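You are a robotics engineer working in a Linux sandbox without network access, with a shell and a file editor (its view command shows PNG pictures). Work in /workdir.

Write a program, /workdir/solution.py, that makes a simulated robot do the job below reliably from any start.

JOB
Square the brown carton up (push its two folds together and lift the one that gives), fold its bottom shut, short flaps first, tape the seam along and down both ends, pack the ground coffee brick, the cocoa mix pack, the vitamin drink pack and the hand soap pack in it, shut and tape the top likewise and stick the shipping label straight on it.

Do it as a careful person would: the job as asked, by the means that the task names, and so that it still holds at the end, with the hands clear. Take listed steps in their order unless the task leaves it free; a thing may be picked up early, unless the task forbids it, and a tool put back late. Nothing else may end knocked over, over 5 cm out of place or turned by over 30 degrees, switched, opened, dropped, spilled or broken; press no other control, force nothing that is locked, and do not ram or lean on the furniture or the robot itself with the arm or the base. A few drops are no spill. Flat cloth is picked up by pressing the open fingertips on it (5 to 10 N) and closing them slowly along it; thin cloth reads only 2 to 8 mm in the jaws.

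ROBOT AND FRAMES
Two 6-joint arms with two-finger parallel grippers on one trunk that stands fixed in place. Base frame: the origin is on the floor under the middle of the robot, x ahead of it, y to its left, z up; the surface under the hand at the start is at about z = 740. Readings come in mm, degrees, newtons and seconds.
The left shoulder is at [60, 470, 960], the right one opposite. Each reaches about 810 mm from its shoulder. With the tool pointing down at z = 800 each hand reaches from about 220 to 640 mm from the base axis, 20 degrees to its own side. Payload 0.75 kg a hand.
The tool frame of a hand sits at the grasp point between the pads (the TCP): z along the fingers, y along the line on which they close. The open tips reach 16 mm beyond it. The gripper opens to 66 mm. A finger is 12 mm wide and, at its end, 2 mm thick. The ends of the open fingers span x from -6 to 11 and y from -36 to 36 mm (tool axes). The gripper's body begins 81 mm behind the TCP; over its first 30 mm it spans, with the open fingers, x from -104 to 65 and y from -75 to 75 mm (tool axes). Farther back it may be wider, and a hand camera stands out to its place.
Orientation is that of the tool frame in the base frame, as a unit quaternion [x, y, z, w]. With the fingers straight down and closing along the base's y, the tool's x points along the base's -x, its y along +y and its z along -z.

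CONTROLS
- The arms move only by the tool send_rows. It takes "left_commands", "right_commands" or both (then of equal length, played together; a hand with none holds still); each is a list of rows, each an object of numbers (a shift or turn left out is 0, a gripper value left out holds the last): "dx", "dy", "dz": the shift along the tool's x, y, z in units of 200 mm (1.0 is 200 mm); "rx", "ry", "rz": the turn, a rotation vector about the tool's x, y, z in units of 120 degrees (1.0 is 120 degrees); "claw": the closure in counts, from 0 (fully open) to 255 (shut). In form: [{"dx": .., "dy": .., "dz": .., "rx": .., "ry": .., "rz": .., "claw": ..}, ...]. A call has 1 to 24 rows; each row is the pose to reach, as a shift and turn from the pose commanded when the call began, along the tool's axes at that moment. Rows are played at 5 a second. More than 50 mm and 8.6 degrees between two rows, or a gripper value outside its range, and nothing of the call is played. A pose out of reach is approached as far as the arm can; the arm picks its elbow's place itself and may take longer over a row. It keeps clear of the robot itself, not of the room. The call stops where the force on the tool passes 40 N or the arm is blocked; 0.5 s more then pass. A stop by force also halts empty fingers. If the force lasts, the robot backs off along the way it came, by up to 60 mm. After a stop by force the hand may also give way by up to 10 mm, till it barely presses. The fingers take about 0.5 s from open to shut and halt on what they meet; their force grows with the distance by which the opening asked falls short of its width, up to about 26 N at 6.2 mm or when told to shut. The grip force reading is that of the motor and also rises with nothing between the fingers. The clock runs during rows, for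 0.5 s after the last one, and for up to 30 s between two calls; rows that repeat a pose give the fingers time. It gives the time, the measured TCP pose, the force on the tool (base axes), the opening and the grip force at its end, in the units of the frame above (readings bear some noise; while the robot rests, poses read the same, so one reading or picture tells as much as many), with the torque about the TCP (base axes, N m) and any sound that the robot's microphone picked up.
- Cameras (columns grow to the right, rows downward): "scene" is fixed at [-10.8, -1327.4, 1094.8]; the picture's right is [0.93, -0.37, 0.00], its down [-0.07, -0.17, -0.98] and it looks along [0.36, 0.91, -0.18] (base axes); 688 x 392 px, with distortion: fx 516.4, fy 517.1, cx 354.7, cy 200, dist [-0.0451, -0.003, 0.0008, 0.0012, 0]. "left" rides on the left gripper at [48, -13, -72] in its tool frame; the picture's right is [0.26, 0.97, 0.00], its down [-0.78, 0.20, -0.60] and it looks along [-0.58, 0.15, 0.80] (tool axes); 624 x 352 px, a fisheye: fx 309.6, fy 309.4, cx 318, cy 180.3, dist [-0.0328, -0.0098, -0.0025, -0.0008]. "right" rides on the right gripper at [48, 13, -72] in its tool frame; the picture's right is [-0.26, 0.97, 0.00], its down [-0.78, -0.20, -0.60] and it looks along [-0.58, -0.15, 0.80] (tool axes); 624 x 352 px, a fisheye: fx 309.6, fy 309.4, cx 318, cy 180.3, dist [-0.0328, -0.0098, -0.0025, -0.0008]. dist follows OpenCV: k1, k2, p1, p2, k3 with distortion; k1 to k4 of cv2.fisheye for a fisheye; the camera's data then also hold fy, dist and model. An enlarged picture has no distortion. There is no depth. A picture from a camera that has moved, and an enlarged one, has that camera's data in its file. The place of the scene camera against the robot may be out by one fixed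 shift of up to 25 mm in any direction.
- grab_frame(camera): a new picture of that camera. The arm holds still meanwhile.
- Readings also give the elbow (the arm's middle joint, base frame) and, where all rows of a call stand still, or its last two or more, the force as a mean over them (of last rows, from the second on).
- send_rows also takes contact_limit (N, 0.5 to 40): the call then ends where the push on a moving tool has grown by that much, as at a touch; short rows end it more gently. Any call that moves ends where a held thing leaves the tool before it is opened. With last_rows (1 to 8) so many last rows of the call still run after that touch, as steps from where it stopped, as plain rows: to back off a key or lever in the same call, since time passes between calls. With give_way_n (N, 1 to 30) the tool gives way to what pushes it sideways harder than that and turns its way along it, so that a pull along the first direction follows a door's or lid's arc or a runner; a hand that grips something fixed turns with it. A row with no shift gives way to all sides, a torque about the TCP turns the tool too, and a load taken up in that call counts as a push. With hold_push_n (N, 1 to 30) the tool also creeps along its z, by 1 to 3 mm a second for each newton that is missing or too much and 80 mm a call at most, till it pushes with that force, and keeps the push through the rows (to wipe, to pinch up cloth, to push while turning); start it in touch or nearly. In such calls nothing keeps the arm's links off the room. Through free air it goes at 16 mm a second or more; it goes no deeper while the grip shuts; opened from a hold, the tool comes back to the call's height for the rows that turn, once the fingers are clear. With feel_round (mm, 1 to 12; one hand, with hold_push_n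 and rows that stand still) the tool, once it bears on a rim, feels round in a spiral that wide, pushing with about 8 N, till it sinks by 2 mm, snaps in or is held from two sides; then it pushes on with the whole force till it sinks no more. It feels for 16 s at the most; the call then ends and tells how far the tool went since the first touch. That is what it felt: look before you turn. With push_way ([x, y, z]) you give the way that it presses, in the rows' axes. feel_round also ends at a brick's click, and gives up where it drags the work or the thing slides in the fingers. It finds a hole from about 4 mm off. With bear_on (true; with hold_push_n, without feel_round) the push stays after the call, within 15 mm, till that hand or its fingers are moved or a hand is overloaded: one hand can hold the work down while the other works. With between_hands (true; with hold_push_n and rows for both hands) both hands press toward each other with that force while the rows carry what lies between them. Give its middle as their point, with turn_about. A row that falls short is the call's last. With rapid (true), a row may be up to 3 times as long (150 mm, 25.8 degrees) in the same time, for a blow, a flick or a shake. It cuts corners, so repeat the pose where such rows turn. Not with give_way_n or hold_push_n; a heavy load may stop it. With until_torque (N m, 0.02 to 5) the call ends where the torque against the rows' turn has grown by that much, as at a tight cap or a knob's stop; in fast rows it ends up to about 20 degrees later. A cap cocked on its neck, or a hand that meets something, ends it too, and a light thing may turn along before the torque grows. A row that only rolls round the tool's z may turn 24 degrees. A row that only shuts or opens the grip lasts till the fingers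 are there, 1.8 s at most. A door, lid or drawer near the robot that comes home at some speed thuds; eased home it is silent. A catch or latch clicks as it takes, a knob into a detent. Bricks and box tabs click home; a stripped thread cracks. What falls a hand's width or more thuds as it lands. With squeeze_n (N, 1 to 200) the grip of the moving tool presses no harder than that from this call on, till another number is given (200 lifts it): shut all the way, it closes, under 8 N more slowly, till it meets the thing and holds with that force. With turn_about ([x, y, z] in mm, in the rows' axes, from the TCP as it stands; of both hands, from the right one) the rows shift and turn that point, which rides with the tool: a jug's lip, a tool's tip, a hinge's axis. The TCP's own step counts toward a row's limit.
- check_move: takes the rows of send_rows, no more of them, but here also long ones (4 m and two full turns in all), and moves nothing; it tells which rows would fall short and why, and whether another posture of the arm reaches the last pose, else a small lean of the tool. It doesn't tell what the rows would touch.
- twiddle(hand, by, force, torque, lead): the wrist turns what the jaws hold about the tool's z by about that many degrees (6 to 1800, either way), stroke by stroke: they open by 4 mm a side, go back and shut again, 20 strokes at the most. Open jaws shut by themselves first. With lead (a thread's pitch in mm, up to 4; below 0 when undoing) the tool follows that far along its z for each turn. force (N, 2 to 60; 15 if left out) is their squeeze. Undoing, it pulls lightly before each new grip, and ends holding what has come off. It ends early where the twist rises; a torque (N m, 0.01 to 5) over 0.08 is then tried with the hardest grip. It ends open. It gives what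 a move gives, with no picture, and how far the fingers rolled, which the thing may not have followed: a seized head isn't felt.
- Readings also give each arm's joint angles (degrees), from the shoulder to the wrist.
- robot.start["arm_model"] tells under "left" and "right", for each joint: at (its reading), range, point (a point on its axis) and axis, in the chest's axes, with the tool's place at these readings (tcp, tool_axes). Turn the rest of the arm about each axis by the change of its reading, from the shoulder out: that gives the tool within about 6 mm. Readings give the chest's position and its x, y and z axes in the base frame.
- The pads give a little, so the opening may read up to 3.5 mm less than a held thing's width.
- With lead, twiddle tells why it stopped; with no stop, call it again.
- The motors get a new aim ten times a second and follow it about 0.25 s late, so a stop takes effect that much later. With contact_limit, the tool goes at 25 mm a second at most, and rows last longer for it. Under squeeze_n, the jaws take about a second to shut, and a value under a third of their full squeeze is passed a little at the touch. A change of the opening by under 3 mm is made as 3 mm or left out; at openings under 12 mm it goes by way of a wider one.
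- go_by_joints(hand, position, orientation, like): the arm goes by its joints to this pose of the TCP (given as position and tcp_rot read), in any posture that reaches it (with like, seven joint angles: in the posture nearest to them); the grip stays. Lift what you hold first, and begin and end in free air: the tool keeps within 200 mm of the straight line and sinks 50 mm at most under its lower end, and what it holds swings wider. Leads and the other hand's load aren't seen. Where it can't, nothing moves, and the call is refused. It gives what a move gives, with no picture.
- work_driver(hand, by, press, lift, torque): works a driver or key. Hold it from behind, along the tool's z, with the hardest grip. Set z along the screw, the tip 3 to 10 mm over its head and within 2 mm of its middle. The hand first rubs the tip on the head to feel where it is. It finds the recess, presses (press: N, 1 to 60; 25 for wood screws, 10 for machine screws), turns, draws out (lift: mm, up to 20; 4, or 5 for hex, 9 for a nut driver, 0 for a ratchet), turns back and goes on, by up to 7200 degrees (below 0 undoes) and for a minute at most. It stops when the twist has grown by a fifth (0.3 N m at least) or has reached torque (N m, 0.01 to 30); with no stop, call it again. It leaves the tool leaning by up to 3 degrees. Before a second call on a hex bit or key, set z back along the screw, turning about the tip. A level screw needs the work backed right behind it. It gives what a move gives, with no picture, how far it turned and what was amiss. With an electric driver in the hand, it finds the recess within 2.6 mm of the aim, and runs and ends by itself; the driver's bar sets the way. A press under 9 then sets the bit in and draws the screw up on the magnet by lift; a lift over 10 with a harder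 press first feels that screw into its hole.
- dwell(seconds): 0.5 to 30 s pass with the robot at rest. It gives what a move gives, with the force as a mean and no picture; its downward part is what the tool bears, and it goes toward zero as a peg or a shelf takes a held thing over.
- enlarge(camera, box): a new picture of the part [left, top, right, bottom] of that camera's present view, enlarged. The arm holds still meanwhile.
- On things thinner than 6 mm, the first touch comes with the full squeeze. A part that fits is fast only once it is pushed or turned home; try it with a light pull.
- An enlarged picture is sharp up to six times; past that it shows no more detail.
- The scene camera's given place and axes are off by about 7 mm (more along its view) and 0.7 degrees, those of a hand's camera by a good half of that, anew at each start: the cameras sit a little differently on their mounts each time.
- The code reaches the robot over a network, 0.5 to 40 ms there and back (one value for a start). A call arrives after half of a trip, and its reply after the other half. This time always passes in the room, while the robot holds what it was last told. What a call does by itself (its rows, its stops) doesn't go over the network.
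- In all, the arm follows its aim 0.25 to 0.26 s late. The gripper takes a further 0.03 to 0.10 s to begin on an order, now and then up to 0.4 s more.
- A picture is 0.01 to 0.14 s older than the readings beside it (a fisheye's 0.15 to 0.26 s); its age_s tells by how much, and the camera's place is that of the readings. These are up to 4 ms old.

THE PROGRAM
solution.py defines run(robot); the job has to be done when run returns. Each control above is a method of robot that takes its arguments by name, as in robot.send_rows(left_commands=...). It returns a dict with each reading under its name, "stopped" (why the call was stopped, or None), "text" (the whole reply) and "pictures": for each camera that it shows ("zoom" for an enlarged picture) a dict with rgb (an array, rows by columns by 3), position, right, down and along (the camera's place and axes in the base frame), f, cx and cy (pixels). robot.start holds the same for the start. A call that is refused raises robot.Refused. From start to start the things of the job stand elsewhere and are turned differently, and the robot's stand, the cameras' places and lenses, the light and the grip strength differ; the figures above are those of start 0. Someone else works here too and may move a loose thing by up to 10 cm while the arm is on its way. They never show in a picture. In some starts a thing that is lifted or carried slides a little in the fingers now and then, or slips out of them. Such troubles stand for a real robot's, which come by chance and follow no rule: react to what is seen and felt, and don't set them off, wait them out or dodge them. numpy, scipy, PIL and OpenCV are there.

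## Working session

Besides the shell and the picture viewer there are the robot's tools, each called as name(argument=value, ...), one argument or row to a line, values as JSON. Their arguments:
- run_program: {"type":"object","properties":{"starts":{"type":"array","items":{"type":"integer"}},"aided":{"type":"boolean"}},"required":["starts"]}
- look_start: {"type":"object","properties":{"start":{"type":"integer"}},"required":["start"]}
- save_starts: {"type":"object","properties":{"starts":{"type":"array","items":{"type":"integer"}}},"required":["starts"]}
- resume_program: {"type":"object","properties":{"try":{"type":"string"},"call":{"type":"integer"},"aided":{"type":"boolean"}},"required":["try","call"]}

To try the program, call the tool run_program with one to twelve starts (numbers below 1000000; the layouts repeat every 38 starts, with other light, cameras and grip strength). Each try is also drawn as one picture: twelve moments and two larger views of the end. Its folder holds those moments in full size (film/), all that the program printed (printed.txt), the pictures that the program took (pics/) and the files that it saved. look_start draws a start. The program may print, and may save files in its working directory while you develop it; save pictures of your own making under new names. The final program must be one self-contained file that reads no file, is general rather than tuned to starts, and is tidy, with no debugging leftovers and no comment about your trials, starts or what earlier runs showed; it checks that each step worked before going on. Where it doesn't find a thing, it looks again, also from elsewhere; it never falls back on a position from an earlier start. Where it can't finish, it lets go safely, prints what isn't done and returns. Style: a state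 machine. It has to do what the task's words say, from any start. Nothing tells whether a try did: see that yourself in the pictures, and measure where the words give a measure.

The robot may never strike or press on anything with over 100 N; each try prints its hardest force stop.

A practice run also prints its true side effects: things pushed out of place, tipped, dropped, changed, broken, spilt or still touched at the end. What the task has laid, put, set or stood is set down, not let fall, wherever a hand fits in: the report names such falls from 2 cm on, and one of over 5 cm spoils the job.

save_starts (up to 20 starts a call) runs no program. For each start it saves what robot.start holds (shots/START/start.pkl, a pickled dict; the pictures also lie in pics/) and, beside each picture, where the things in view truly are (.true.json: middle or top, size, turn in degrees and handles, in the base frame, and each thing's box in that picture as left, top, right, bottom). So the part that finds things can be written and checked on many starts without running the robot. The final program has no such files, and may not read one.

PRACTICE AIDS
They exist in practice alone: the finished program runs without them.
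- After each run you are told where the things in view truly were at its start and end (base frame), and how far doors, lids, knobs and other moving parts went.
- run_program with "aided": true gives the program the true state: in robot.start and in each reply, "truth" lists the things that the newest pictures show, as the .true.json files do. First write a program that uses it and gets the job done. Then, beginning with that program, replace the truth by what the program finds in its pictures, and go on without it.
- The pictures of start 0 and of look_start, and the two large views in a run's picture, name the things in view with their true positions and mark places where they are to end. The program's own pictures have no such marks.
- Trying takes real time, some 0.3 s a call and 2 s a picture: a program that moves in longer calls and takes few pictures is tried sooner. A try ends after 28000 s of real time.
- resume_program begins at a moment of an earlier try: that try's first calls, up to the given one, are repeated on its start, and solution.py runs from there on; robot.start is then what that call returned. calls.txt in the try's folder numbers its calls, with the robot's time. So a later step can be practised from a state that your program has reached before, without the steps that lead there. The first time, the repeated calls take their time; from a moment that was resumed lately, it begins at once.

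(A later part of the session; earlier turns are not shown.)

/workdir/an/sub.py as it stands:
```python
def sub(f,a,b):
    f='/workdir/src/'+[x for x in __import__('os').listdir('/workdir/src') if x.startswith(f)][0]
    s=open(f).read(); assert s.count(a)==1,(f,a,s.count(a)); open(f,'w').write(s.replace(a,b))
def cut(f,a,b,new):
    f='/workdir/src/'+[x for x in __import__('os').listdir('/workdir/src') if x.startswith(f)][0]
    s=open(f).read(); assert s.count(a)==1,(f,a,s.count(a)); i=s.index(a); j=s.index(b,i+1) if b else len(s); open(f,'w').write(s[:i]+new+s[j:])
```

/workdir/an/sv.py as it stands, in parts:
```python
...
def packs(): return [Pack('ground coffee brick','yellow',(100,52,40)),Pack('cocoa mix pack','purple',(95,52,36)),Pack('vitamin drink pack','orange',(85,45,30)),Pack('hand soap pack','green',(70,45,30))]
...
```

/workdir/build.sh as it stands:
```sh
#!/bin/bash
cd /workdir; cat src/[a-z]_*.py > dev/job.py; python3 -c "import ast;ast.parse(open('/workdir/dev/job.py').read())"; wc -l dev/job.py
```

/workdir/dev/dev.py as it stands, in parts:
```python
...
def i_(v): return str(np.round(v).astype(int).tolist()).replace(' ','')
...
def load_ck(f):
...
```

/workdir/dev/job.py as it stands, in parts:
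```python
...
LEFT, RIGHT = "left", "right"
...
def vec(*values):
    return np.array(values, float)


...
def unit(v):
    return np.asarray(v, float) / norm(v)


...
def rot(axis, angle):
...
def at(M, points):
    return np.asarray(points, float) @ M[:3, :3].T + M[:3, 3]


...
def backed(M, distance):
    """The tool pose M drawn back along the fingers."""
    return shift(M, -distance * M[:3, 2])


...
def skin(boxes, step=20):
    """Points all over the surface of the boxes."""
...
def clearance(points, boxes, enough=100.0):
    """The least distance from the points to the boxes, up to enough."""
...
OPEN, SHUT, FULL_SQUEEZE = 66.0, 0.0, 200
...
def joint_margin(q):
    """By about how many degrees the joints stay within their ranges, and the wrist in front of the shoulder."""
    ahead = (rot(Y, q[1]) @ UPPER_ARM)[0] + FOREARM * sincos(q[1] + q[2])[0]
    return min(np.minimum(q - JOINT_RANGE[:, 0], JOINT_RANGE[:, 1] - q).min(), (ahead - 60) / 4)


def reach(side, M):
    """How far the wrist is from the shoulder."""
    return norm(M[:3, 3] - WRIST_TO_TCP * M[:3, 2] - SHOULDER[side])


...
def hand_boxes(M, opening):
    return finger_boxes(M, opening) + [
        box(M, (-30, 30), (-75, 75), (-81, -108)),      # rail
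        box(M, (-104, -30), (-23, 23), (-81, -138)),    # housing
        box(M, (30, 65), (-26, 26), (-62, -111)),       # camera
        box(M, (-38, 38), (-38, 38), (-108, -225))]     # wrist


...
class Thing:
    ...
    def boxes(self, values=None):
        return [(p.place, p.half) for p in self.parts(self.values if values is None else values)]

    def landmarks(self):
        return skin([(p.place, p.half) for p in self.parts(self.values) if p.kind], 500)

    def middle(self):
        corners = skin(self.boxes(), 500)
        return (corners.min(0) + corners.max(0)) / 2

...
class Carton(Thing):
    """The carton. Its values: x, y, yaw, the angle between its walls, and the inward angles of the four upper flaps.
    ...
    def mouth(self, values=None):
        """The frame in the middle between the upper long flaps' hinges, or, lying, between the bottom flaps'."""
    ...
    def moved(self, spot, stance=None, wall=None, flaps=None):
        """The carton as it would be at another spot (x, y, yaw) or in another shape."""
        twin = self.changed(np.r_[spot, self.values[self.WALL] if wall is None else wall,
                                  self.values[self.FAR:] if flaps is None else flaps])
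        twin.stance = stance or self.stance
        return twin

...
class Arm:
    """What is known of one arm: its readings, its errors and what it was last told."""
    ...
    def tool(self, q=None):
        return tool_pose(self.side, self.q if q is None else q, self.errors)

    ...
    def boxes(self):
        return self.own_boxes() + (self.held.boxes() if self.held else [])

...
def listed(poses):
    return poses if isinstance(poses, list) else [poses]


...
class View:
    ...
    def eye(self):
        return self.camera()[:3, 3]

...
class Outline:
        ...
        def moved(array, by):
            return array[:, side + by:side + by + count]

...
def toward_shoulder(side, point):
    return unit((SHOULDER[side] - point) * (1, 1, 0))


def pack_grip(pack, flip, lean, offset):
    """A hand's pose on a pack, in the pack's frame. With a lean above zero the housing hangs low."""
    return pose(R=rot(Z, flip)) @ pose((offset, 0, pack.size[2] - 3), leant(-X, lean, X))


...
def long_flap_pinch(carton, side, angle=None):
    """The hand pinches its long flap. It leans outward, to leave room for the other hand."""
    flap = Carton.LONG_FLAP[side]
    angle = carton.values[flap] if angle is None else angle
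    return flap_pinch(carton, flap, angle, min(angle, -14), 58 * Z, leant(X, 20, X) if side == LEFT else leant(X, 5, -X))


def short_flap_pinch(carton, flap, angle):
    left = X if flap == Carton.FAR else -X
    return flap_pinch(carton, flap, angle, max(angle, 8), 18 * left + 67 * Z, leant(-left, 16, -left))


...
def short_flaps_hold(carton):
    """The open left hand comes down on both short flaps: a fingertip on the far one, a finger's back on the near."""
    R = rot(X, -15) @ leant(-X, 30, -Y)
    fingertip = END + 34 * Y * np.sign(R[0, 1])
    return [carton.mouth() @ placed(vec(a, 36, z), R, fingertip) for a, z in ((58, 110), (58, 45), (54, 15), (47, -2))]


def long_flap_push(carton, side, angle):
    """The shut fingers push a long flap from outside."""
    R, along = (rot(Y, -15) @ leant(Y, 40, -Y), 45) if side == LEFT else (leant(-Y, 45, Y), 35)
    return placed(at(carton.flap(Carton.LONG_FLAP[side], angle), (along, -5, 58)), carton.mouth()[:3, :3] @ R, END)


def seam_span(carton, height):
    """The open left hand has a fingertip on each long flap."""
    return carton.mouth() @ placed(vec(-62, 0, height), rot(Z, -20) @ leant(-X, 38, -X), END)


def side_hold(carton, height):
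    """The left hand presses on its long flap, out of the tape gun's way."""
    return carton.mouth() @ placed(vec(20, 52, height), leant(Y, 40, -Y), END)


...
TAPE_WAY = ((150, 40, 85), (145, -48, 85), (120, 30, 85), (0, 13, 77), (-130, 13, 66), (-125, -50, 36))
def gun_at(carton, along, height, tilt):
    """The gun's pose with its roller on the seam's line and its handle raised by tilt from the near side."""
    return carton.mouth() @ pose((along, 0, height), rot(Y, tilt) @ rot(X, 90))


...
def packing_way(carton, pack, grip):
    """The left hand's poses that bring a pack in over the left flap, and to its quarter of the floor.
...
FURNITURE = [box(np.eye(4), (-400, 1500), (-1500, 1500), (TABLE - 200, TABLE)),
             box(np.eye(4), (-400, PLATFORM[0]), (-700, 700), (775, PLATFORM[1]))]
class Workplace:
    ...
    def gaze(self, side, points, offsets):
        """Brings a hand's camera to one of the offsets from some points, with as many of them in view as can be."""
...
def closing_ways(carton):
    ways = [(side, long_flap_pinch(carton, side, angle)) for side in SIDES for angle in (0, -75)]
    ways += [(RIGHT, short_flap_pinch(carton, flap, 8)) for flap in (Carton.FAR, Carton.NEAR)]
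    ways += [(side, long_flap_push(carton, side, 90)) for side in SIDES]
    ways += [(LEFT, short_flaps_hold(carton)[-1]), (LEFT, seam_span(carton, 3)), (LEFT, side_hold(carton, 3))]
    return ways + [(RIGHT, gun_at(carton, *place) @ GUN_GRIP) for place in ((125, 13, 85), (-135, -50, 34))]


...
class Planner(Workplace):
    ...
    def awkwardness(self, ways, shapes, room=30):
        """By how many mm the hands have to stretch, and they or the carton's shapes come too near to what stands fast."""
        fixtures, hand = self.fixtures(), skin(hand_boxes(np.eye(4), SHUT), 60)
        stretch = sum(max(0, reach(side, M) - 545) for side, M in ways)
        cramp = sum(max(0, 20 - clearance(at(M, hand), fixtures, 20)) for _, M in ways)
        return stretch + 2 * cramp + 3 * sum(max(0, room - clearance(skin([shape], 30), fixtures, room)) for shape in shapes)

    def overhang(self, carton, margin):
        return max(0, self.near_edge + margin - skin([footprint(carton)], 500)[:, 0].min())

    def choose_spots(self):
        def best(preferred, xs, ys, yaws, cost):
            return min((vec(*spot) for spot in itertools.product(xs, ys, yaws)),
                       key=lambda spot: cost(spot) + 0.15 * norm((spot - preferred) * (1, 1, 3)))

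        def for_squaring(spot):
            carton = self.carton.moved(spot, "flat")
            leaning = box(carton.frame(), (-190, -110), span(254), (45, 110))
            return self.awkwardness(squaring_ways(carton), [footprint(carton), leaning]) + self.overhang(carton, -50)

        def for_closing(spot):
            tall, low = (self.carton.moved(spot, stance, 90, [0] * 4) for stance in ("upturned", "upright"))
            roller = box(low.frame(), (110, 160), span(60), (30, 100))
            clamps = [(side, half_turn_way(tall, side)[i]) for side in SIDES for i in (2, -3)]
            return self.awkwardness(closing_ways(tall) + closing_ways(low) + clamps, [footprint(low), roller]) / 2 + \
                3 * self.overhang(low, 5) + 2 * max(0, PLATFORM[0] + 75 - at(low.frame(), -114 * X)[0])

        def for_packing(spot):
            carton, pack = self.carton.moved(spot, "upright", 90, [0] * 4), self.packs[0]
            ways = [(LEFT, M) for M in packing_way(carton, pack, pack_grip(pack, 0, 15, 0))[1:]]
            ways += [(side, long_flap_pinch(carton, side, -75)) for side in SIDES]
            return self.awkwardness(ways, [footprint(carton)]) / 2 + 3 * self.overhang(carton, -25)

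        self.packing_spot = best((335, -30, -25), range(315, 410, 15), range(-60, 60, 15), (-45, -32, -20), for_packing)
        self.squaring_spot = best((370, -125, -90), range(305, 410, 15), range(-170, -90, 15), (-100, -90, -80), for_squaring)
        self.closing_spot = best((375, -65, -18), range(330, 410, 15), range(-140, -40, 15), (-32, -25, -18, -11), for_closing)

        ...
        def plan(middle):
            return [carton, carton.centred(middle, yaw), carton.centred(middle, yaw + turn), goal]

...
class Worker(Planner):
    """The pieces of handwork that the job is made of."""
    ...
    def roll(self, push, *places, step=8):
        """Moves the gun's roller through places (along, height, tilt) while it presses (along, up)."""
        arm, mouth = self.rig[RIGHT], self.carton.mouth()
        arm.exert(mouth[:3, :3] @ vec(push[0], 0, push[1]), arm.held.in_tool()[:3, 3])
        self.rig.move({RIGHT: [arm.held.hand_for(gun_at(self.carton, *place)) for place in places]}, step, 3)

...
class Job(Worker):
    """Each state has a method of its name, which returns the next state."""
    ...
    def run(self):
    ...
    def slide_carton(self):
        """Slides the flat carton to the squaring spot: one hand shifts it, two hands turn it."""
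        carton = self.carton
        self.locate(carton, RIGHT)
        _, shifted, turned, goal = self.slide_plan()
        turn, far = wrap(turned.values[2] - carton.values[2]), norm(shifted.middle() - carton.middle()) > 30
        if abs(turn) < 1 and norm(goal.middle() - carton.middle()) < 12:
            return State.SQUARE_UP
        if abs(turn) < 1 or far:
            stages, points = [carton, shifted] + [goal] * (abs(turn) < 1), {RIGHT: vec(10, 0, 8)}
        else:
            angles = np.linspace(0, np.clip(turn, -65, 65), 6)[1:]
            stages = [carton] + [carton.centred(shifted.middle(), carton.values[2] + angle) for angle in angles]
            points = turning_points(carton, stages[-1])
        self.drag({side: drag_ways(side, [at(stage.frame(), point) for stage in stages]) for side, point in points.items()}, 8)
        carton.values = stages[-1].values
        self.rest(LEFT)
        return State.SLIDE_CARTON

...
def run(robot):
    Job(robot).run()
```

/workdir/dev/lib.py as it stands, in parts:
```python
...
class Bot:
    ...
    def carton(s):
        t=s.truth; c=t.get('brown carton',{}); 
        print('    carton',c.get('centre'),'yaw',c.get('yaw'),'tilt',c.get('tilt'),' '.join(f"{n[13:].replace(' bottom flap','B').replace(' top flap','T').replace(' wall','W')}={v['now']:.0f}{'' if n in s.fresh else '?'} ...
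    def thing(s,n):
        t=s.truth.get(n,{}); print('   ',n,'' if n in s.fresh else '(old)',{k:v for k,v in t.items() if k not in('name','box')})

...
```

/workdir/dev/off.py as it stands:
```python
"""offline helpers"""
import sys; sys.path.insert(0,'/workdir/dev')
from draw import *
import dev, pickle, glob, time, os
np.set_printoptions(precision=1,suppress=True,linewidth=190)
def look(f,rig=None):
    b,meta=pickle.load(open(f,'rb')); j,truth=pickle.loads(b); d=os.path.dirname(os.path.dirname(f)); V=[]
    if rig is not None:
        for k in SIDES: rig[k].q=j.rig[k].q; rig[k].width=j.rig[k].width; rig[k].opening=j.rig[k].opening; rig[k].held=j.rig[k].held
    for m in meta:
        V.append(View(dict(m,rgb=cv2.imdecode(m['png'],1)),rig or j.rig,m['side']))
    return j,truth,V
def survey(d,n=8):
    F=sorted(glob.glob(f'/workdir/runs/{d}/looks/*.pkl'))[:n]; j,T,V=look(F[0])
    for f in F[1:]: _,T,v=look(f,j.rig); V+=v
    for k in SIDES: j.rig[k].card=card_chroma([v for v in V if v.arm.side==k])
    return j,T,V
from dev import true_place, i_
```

```bash
cd /workdir && python3 - <<'E'
import sys; sys.path.insert(0,'an')
from sub import *
sub('i','''        if abs(turn) < 1 or far:
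            stages, points = [carton, shifted] + [goal] * (abs(turn) < 1), {RIGHT: vec(10, 0, 8)}
''','''        if abs(turn) < 1 or far:
            stages, points = [carton, shifted, goal if abs(turn) < 1 else shifted], {RIGHT: vec(10, 0, 8)}
''')
E
./build.sh; cat > an/dry.py <<'E'
"""Whole job offline: ideal arms, perception believes the plan. Reports troubles and tight spots."""
import sys; sys.path.insert(0,'/workdir/dev')
from off import *
import io, contextlib, traceback
from multiprocessing import Pool
HAND=skin(hand_boxes(np.eye(4),SHUT),30)
class DryRig(Rig):
    def play(s,tracks,openings=None,**o):
        j=s.job; s.rows+=max(map(len,tracks.values()))+3
        for k,t in tracks.items():
            a=s[k]
            for q in t[::3]+[t[-1]]:
                M=a.tool(q); key=(j.state.name[:12],k[0]); w=s.worst.setdefault(key,[0,99,99])
                w[0]=max(w[0],reach(k,M)); w[1]=min(w[1],joint_margin(q)); w[2]=min(w[2],clearance(at(M,HAND),FURNITURE[1:]+j.leaflet+j.feeder.boxes()[:1],30))
            a.goal_q=t[-1]; a.q=t[-1].copy()
            if openings and k in openings: a.opening=listed(openings[k])[-1]; a.width=a.opening
    def settle(s,*a,**k): s.rows+=6
    def call(s,*a,**k): return {}
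class Dry(Job):
    def look(s,*sides): s.rig.rows+=6; return [None]
    def measure(s,*a,**k): return 1
    def locate(s,thing,side):
        home=toward_shoulder(side,thing.middle()); s.gaze(side,thing.landmarks(),[(300 if thing is s.carton else 220)*unit(Z+sl*home) for sl in (.15,.5,.9)]); thing.sure=True
    def inspect(s,*g):
        c=s.carton; home=toward_shoulder(RIGHT,c.mouth()[:3,3])
        for asides in ((20,35),(-20,-35)): s.gaze(RIGHT,c.landmarks(),[390*unit(Z+sl*rot(Z,a)@home) for a in asides for sl in (.7,.5)]); s.rig.rows+=6
    def look_inside(s): pass
    def aim_gun(s,place): s.roll((0,0),place,step=10)
    def step(s):
        s.seq.append(s.state.name); return Job.step(s)
import job
job.tape_shows=lambda v,p,a: np.full(len(p),bool(getattr(job,'flip',0)%2)) if not setattr(job,'flip',getattr(job,'flip',1)+1) else 0
Arm.grasps=lambda s,t: True
_push=Worker.push_open
def one(f):
    j,T=dev.load_ck(f); j.__class__=Dry; j.rig.__class__=DryRig; j.rig.job=j; j.rig.rows=0; j.rig.worst={}; j.seq=[]; j.visits.clear(); j.choose_spots()
    o=io.StringIO(); t=time.time()
    with contextlib.redirect_stdout(o):
        try: j.run()
        except Exception: print(traceback.format_exc()[-500:])
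    c=Counter(j.seq); out=f"{f.split('/')[1]} cpu{time.time()-t:.0f} t{j.rig.rows/5:.0f} sq{i_(j.squaring_spot)} cl{i_(j.closing_spot)} pk{i_(j.packing_spot)} room{c['MAKE_ROOM']} slide{c['SLIDE_CARTON']} pack{c['PACK']} way{c['CLEAR_WAY']} "
    out+=' '.join(f'{k[0]}.{k[1]}:'+('r%.0f'%w[0])*int(w[0]>575)+('m%.0f'%w[1])*int(w[1]<3)+('c%.0f'%w[2])*int(w[2]<4) for k,w in j.rig.worst.items() if w[0]>575 or w[1]<3 or w[2]<4)
    L=[l for l in o.getvalue().split('\n') if l.strip() and not l.startswith('   lag')]
    return out+'\n'+'\n'.join('    '+l[:170] for l in dict.fromkeys(L) if 'is done' not in l)
if __name__=='__main__':
    F={}
    for f in sorted(glob.glob('runs/09[1-9]*/ck/*MAKE_ROOM*')+glob.glob('runs/1*/ck/*MAKE_ROOM*')+glob.glob('runs/090_start13/ck/*MAKE_ROOM*')):
        F.setdefault(int(f.split('/')[1].split('start')[1]),f)
    for r in Pool(2).imap(one,[F[int(k)] for k in (sys.argv[1:] or sorted(F))]): print(r.rstrip(),flush=True)
E
time python3 an/dry.py
```

```text
2568 dev/job.py
091_start0 cpu53 t1166 sq[335,-170,-90] cl[360,-95,-11] pk[345,45,-20] room6 slide2 pack5 way2 MAKE_ROOM.l:r576 FOLD_LONG_FL.l:r580 PACK.l:r593 STICK_LABEL.l:r575
091_start1 cpu36 t727 sq[365,-170,-80] cl[375,-95,-11] pk[345,-30,-20] room4 slide3 pack6 way0 FOLD_LONG_FL.l:r585 PACK.l:r590
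    PACK: the left arm cannot reach [311.  11. 794.]
    Not done: packing the cocoa mix pack, packing the vitamin drink pack, packing the hand soap pack, taping the top, sticking the label on
091_start2 cpu59 t1180 sq[335,-95,-90] cl[345,-110,-18] pk[345,30,-20] room6 slide4 pack5 way2 FOLD_LONG_FL.r:r575 FOLD_LONG_FL.l:r583 FETCH_GUN.r:c1 PUT_GUN_BACK.r:c2 PACK.l:r596 STICK_LABEL.l:r581c1
091_start4 cpu53 t1132 sq[335,-110,-90] cl[360,-95,-11] pk[345,0,-20] room5 slide3 pack5 way2 FOLD_LONG_FL.l:r580
091_start5 cpu48 t1077 sq[365,-125,-90] cl[405,-80,-11] pk[405,45,-20] room3 slide3 pack5 way2 FOLD_SHORT_F.r:r584 FOLD_LONG_FL.r:r576 FOLD_LONG_FL.l:r586 TAPE_SEAM.r:r601 PACK.l:r589
091_start6 cpu55 t1169 sq[365,-125,-90] cl[375,-110,-11] pk[345,0,-20] room6 slide4 pack5 way2 FOLD_LONG_FL.l:r599 PACK.l:r598
091_start7 cpu51 t1089 sq[365,-125,-90] cl[405,-80,-11] pk[405,45,-20] room3 slide3 pack5 way1 FOLD_SHORT_F.r:r584 FOLD_LONG_FL.l:r586 TAPE_SEAM.r:r601 PACK.l:r590
091_start8 cpu53 t1091 sq[365,-125,-90] cl[375,-95,-11] pk[345,0,-20] room4 slide3 pack5 way1 FOLD_LONG_FL.l:r585 PACK.l:r605m2 RECOVER.l:r598m2
    PACK: the left arm meets a joint's limit at [377.  15. 799.]
090_start13 cpu53 t1108 sq[365,-125,-90] cl[375,-65,-18] pk[345,0,-20] room4 slide5 pack5 way1 PACK.l:r589
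real	4m39.815s
user	8m36.543s
sys	0m0.604s
```

```bash
cd /workdir && python3 - <<'E'
import sys; sys.path.insert(0,'dev')
from off import *
c=Carton()
for spot in ((375,-110,-11),(375,-65,-18),(405,-80,-11),(360,-80,-25)):
  for st in ('upturned','upright'):
    k=c.moved(spot,st,90,[0]*4); r=lambda s,L:'/'.join('%.0f'%reach(s,M) for M in listed(L))
    print(spot,st[:4],'hold',r(LEFT,short_flaps_hold(k)),'pushL',r(LEFT,[long_flap_push(k,LEFT,a) for a in (-35,30,90)]),'pushR',r(RIGHT,[long_flap_push(k,RIGHT,a) for a in (-35,30,90)]),'span',r(LEFT,[seam_span(k,h) for h in (75,3)]),'side',r(LEFT,side_hold(k,3)),
      'pinL',r(LEFT,[backed(long_flap_pinch(k,LEFT,0),50),long_flap_pinch(k,LEFT,-75)]),'short',r(RIGHT,[M for f in (4,5) for M in (backed(short_flap_pinch(k,f,0),45),short_flap_pinch(k,f,60))]),'gun',r(RIGHT,[gun_at(k,*p)@GUN_GRIP for p in TAPE_WAY]))
j=Job.__new__(Job); j.packs=dev.load_ck(glob.glob('runs/091_start1/ck/*MAKE_ROOM*')[0])[0].packs
for spot in ((345,-30,-20),(345,-30,-45),(330,0,-45),(330,15,-32),(345,45,-20)):
    k=c.moved(spot,'upright',90,[0]*4)
    print(spot,[r(LEFT,packing_way(k,p,pack_grip(p,0,15,-4))) for p in j.packs],'lean22',r(LEFT,packing_way(k,j.packs[1],pack_grip(j.packs[1],0,22,4))),[r(s,[long_flap_pinch(k,s,a) for a in (0,-75)]) for s in SIDES])
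E
```

```text
(375, -110, -11) uptu hold 595/573/562/554 pushL 449/490/499 pushR 348/382/384 span 557/535 side 557 pinL 558/402 short 547/406/472/523 gun 549/506/522/413/349/285
(375, -110, -11) upri hold 570/556/549/543 pushL 429/470/486 pushR 322/357/369 span 535/522 side 546 pinL 531/405 short 517/398/437/516 gun 515/482/488/373/303/268
(375, -65, -18) uptu hold 559/535/523/514 pushL 440/469/471 pushR 338/384/392 span 502/478 side 547 pinL 529/409 short 562/457/511/536 gun 541/497/517/432/402/370
(375, -65, -18) upri hold 532/517/509/502 pushL 418/447/457 pushR 311/359/377 span 477/463 side 535 pinL 500/412 short 533/450/478/530 gun 506/474/483/393/363/358
(405, -80, -11) uptu hold 584/562/551/542 pushL 449/485/491 pushR 383/419/424 span 539/516 side 558 pinL 551/408 short 584/446/508/564 gun 583/542/557/447/377/310
(405, -80, -11) upri hold 559/545/538/531 pushL 428/465/479 pushR 359/396/410 span 516/503 side 546 pinL 522/411 short 556/439/475/558 gun 551/520/525/410/335/295
(360, -80, -25) uptu hold 565/542/530/520 pushL 462/485/484 pushR 299/350/359 span 498/473 side 569 pinL 540/440 short 533/451/500/501 gun 500/454/479/412/413/402
(360, -80, -25) upri hold 539/524/516/508 pushL 442/464/471 pushR 269/322/342 span 473/459 side 557 pinL 511/443 short 502/443/468/495 gun 463/428/442/372/374/390
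(345, -30, -20) ['589/563/550/550', '607/609/604/602', '596/599/594/592', '595/571/560/561'] lean22 615/618/614/612 ['464/379', '430/235']
(345, -30, -45) ['599/574/563/562', '612/600/593/591', '599/587/581/579', '606/583/574/574'] lean22 623/612/606/604 ['503/516', '421/215']
(330, 0, -45) ['568/541/530/529', '580/567/559/557', '568/554/547/546', '575/551/541/541'] lean22 592/579/572/571 ['472/489', '438/239']
(330, 15, -32) ['550/523/510/509', '566/559/553/550', '554/547/541/539', '557/532/521/521'] lean22 576/570/564/562 ['437/411', '450/235']
(345, 45, -20) ['531/502/488/488', '548/545/539/537', '536/534/529/526', '537/511/499/499'] lean22 556/555/549/547 ['408/349', '488/283']
```

```bash
cd /workdir && python3 - <<'E'
import sys; sys.path.insert(0,'an')
from sub import *
sub('e','((58, 110), (58, 45)','((58, 85), (58, 45)')
sub('g','''    ways += [(RIGHT, short_flap_pinch(carton, flap, 8)) for flap in (Carton.FAR, Carton.NEAR)]
''','''    ways += [(RIGHT, backed(short_flap_pinch(carton, flap, 0), 45)) for flap in (Carton.FAR, Carton.NEAR)]
''')
sub('g','(LEFT, short_flaps_hold(carton)[-1])','(LEFT, short_flaps_hold(carton)[0])')
sub('g','for place in ((125, 13, 85), (-135, -50, 34))]','for place in (TAPE_WAY[0], TAPE_WAY[-1])]')
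sub('g','''        stretch = sum(max(0, reach(side, M) - 545) for side, M in ways)
''','''        stretch = sum(np.interp(reach(side, M), (545, 572, 700), (0, 27, 900)) for side, M in ways)
''')
sub('g','3 * self.overhang(low, 5)','3 * self.overhang(low, -12)')
sub('g','''            carton, pack = self.carton.moved(spot, "upright", 90, [0] * 4), self.packs[0]
            ways = [(LEFT, M) for M in packing_way(carton, pack, pack_grip(pack, 0, 15, 0))[1:]]
''','''            carton = self.carton.moved(spot, "upright", 90, [0] * 4)
            ways = [(LEFT, M) for pack in self.packs for M in packing_way(carton, pack, pack_grip(pack, 0, 18, 0))[::3]]
''')
sub('g','range(315, 410, 15), range(-60, 60, 15), (-45, -32, -20), for_packing)','range(305, 410, 15), range(-30, 90, 15), (-40, -25, -10), for_packing)')
sub('g','best((335, -30, -25)','best((335, 0, -20)')
E
./build.sh; time python3 an/dry.py 1 8 5 6
```

```text
2568 dev/job.py
091_start1 cpu53 t1090 sq[365,-170,-80] cl[360,-65,-18] pk[335,75,-10] room4 slide3 pack5 way1 STICK_LABEL.l:c1
091_start8 cpu53 t1102 sq[365,-125,-90] cl[375,-65,-18] pk[350,60,-25] room4 slide3 pack5 way2
091_start5 cpu47 t1087 sq[365,-125,-90] cl[390,-80,-11] pk[395,75,-10] room3 slide3 pack5 way2 FOLD_LONG_FL.r:r576 FOLD_LONG_FL.l:r580 TAPE_SEAM.r:r589
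091_start6 cpu55 t1163 sq[365,-125,-90] cl[360,-80,-18] pk[350,60,-25] room6 slide4 pack5 way2
real	2m2.435s
user	3m55.021s
sys	0m0.345s
```

```bash
cd /workdir && python3 - <<'E'
import sys; sys.path.insert(0,'an')
from sub import *
sub('g','''        cramp = sum(max(0, 20 - clearance(at(M, hand), fixtures, 20)) for _, M in ways)
        return stretch + 2 * cramp''','''        cramp = sum(np.interp(clearance(at(M, hand), fixtures, 20), (-30, 8, 20), (500, 24, 0)) for _, M in ways)
        return stretch + cramp''')
sub('g','''/ 2 + 3 * self.overhang(carton, -25)

''','''/ 2 + 3 * self.overhang(carton, -25) + \\
                max(0, spot[1] + 380 - self.left_edge)

''')
sub('g','skin(hand_boxes(np.eye(4), SHUT), 60)','skin(hand_boxes(np.eye(4), SHUT), 45)')
E
./build.sh; time python3 an/dry.py 1 2 0 4
```

```text
2569 dev/job.py
091_start1 cpu53 t1114 sq[365,-170,-80] cl[360,-65,-18] pk[335,60,-10] room4 slide3 pack5 way2
091_start2 cpu57 t1179 sq[335,-95,-90] cl[360,-95,-18] pk[335,30,-10] room6 slide4 pack5 way2 FOLD_LONG_FL.r:r575 FOLD_LONG_FL.l:r577 FETCH_GUN.r:c1 PUT_GUN_BACK.r:c2 STICK_LABEL.l:r581c1
091_start0 cpu54 t1137 sq[335,-170,-90] cl[360,-80,-18] pk[335,30,-10] room6 slide2 pack5 way2 MAKE_ROOM.l:r576
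091_start4 cpu55 t1121 sq[335,-110,-90] cl[360,-65,-18] pk[335,30,-10] room5 slide3 pack5 way2 PACK.l:r593
real	2m6.617s
user	4m6.141s
sys	0m0.318s
```

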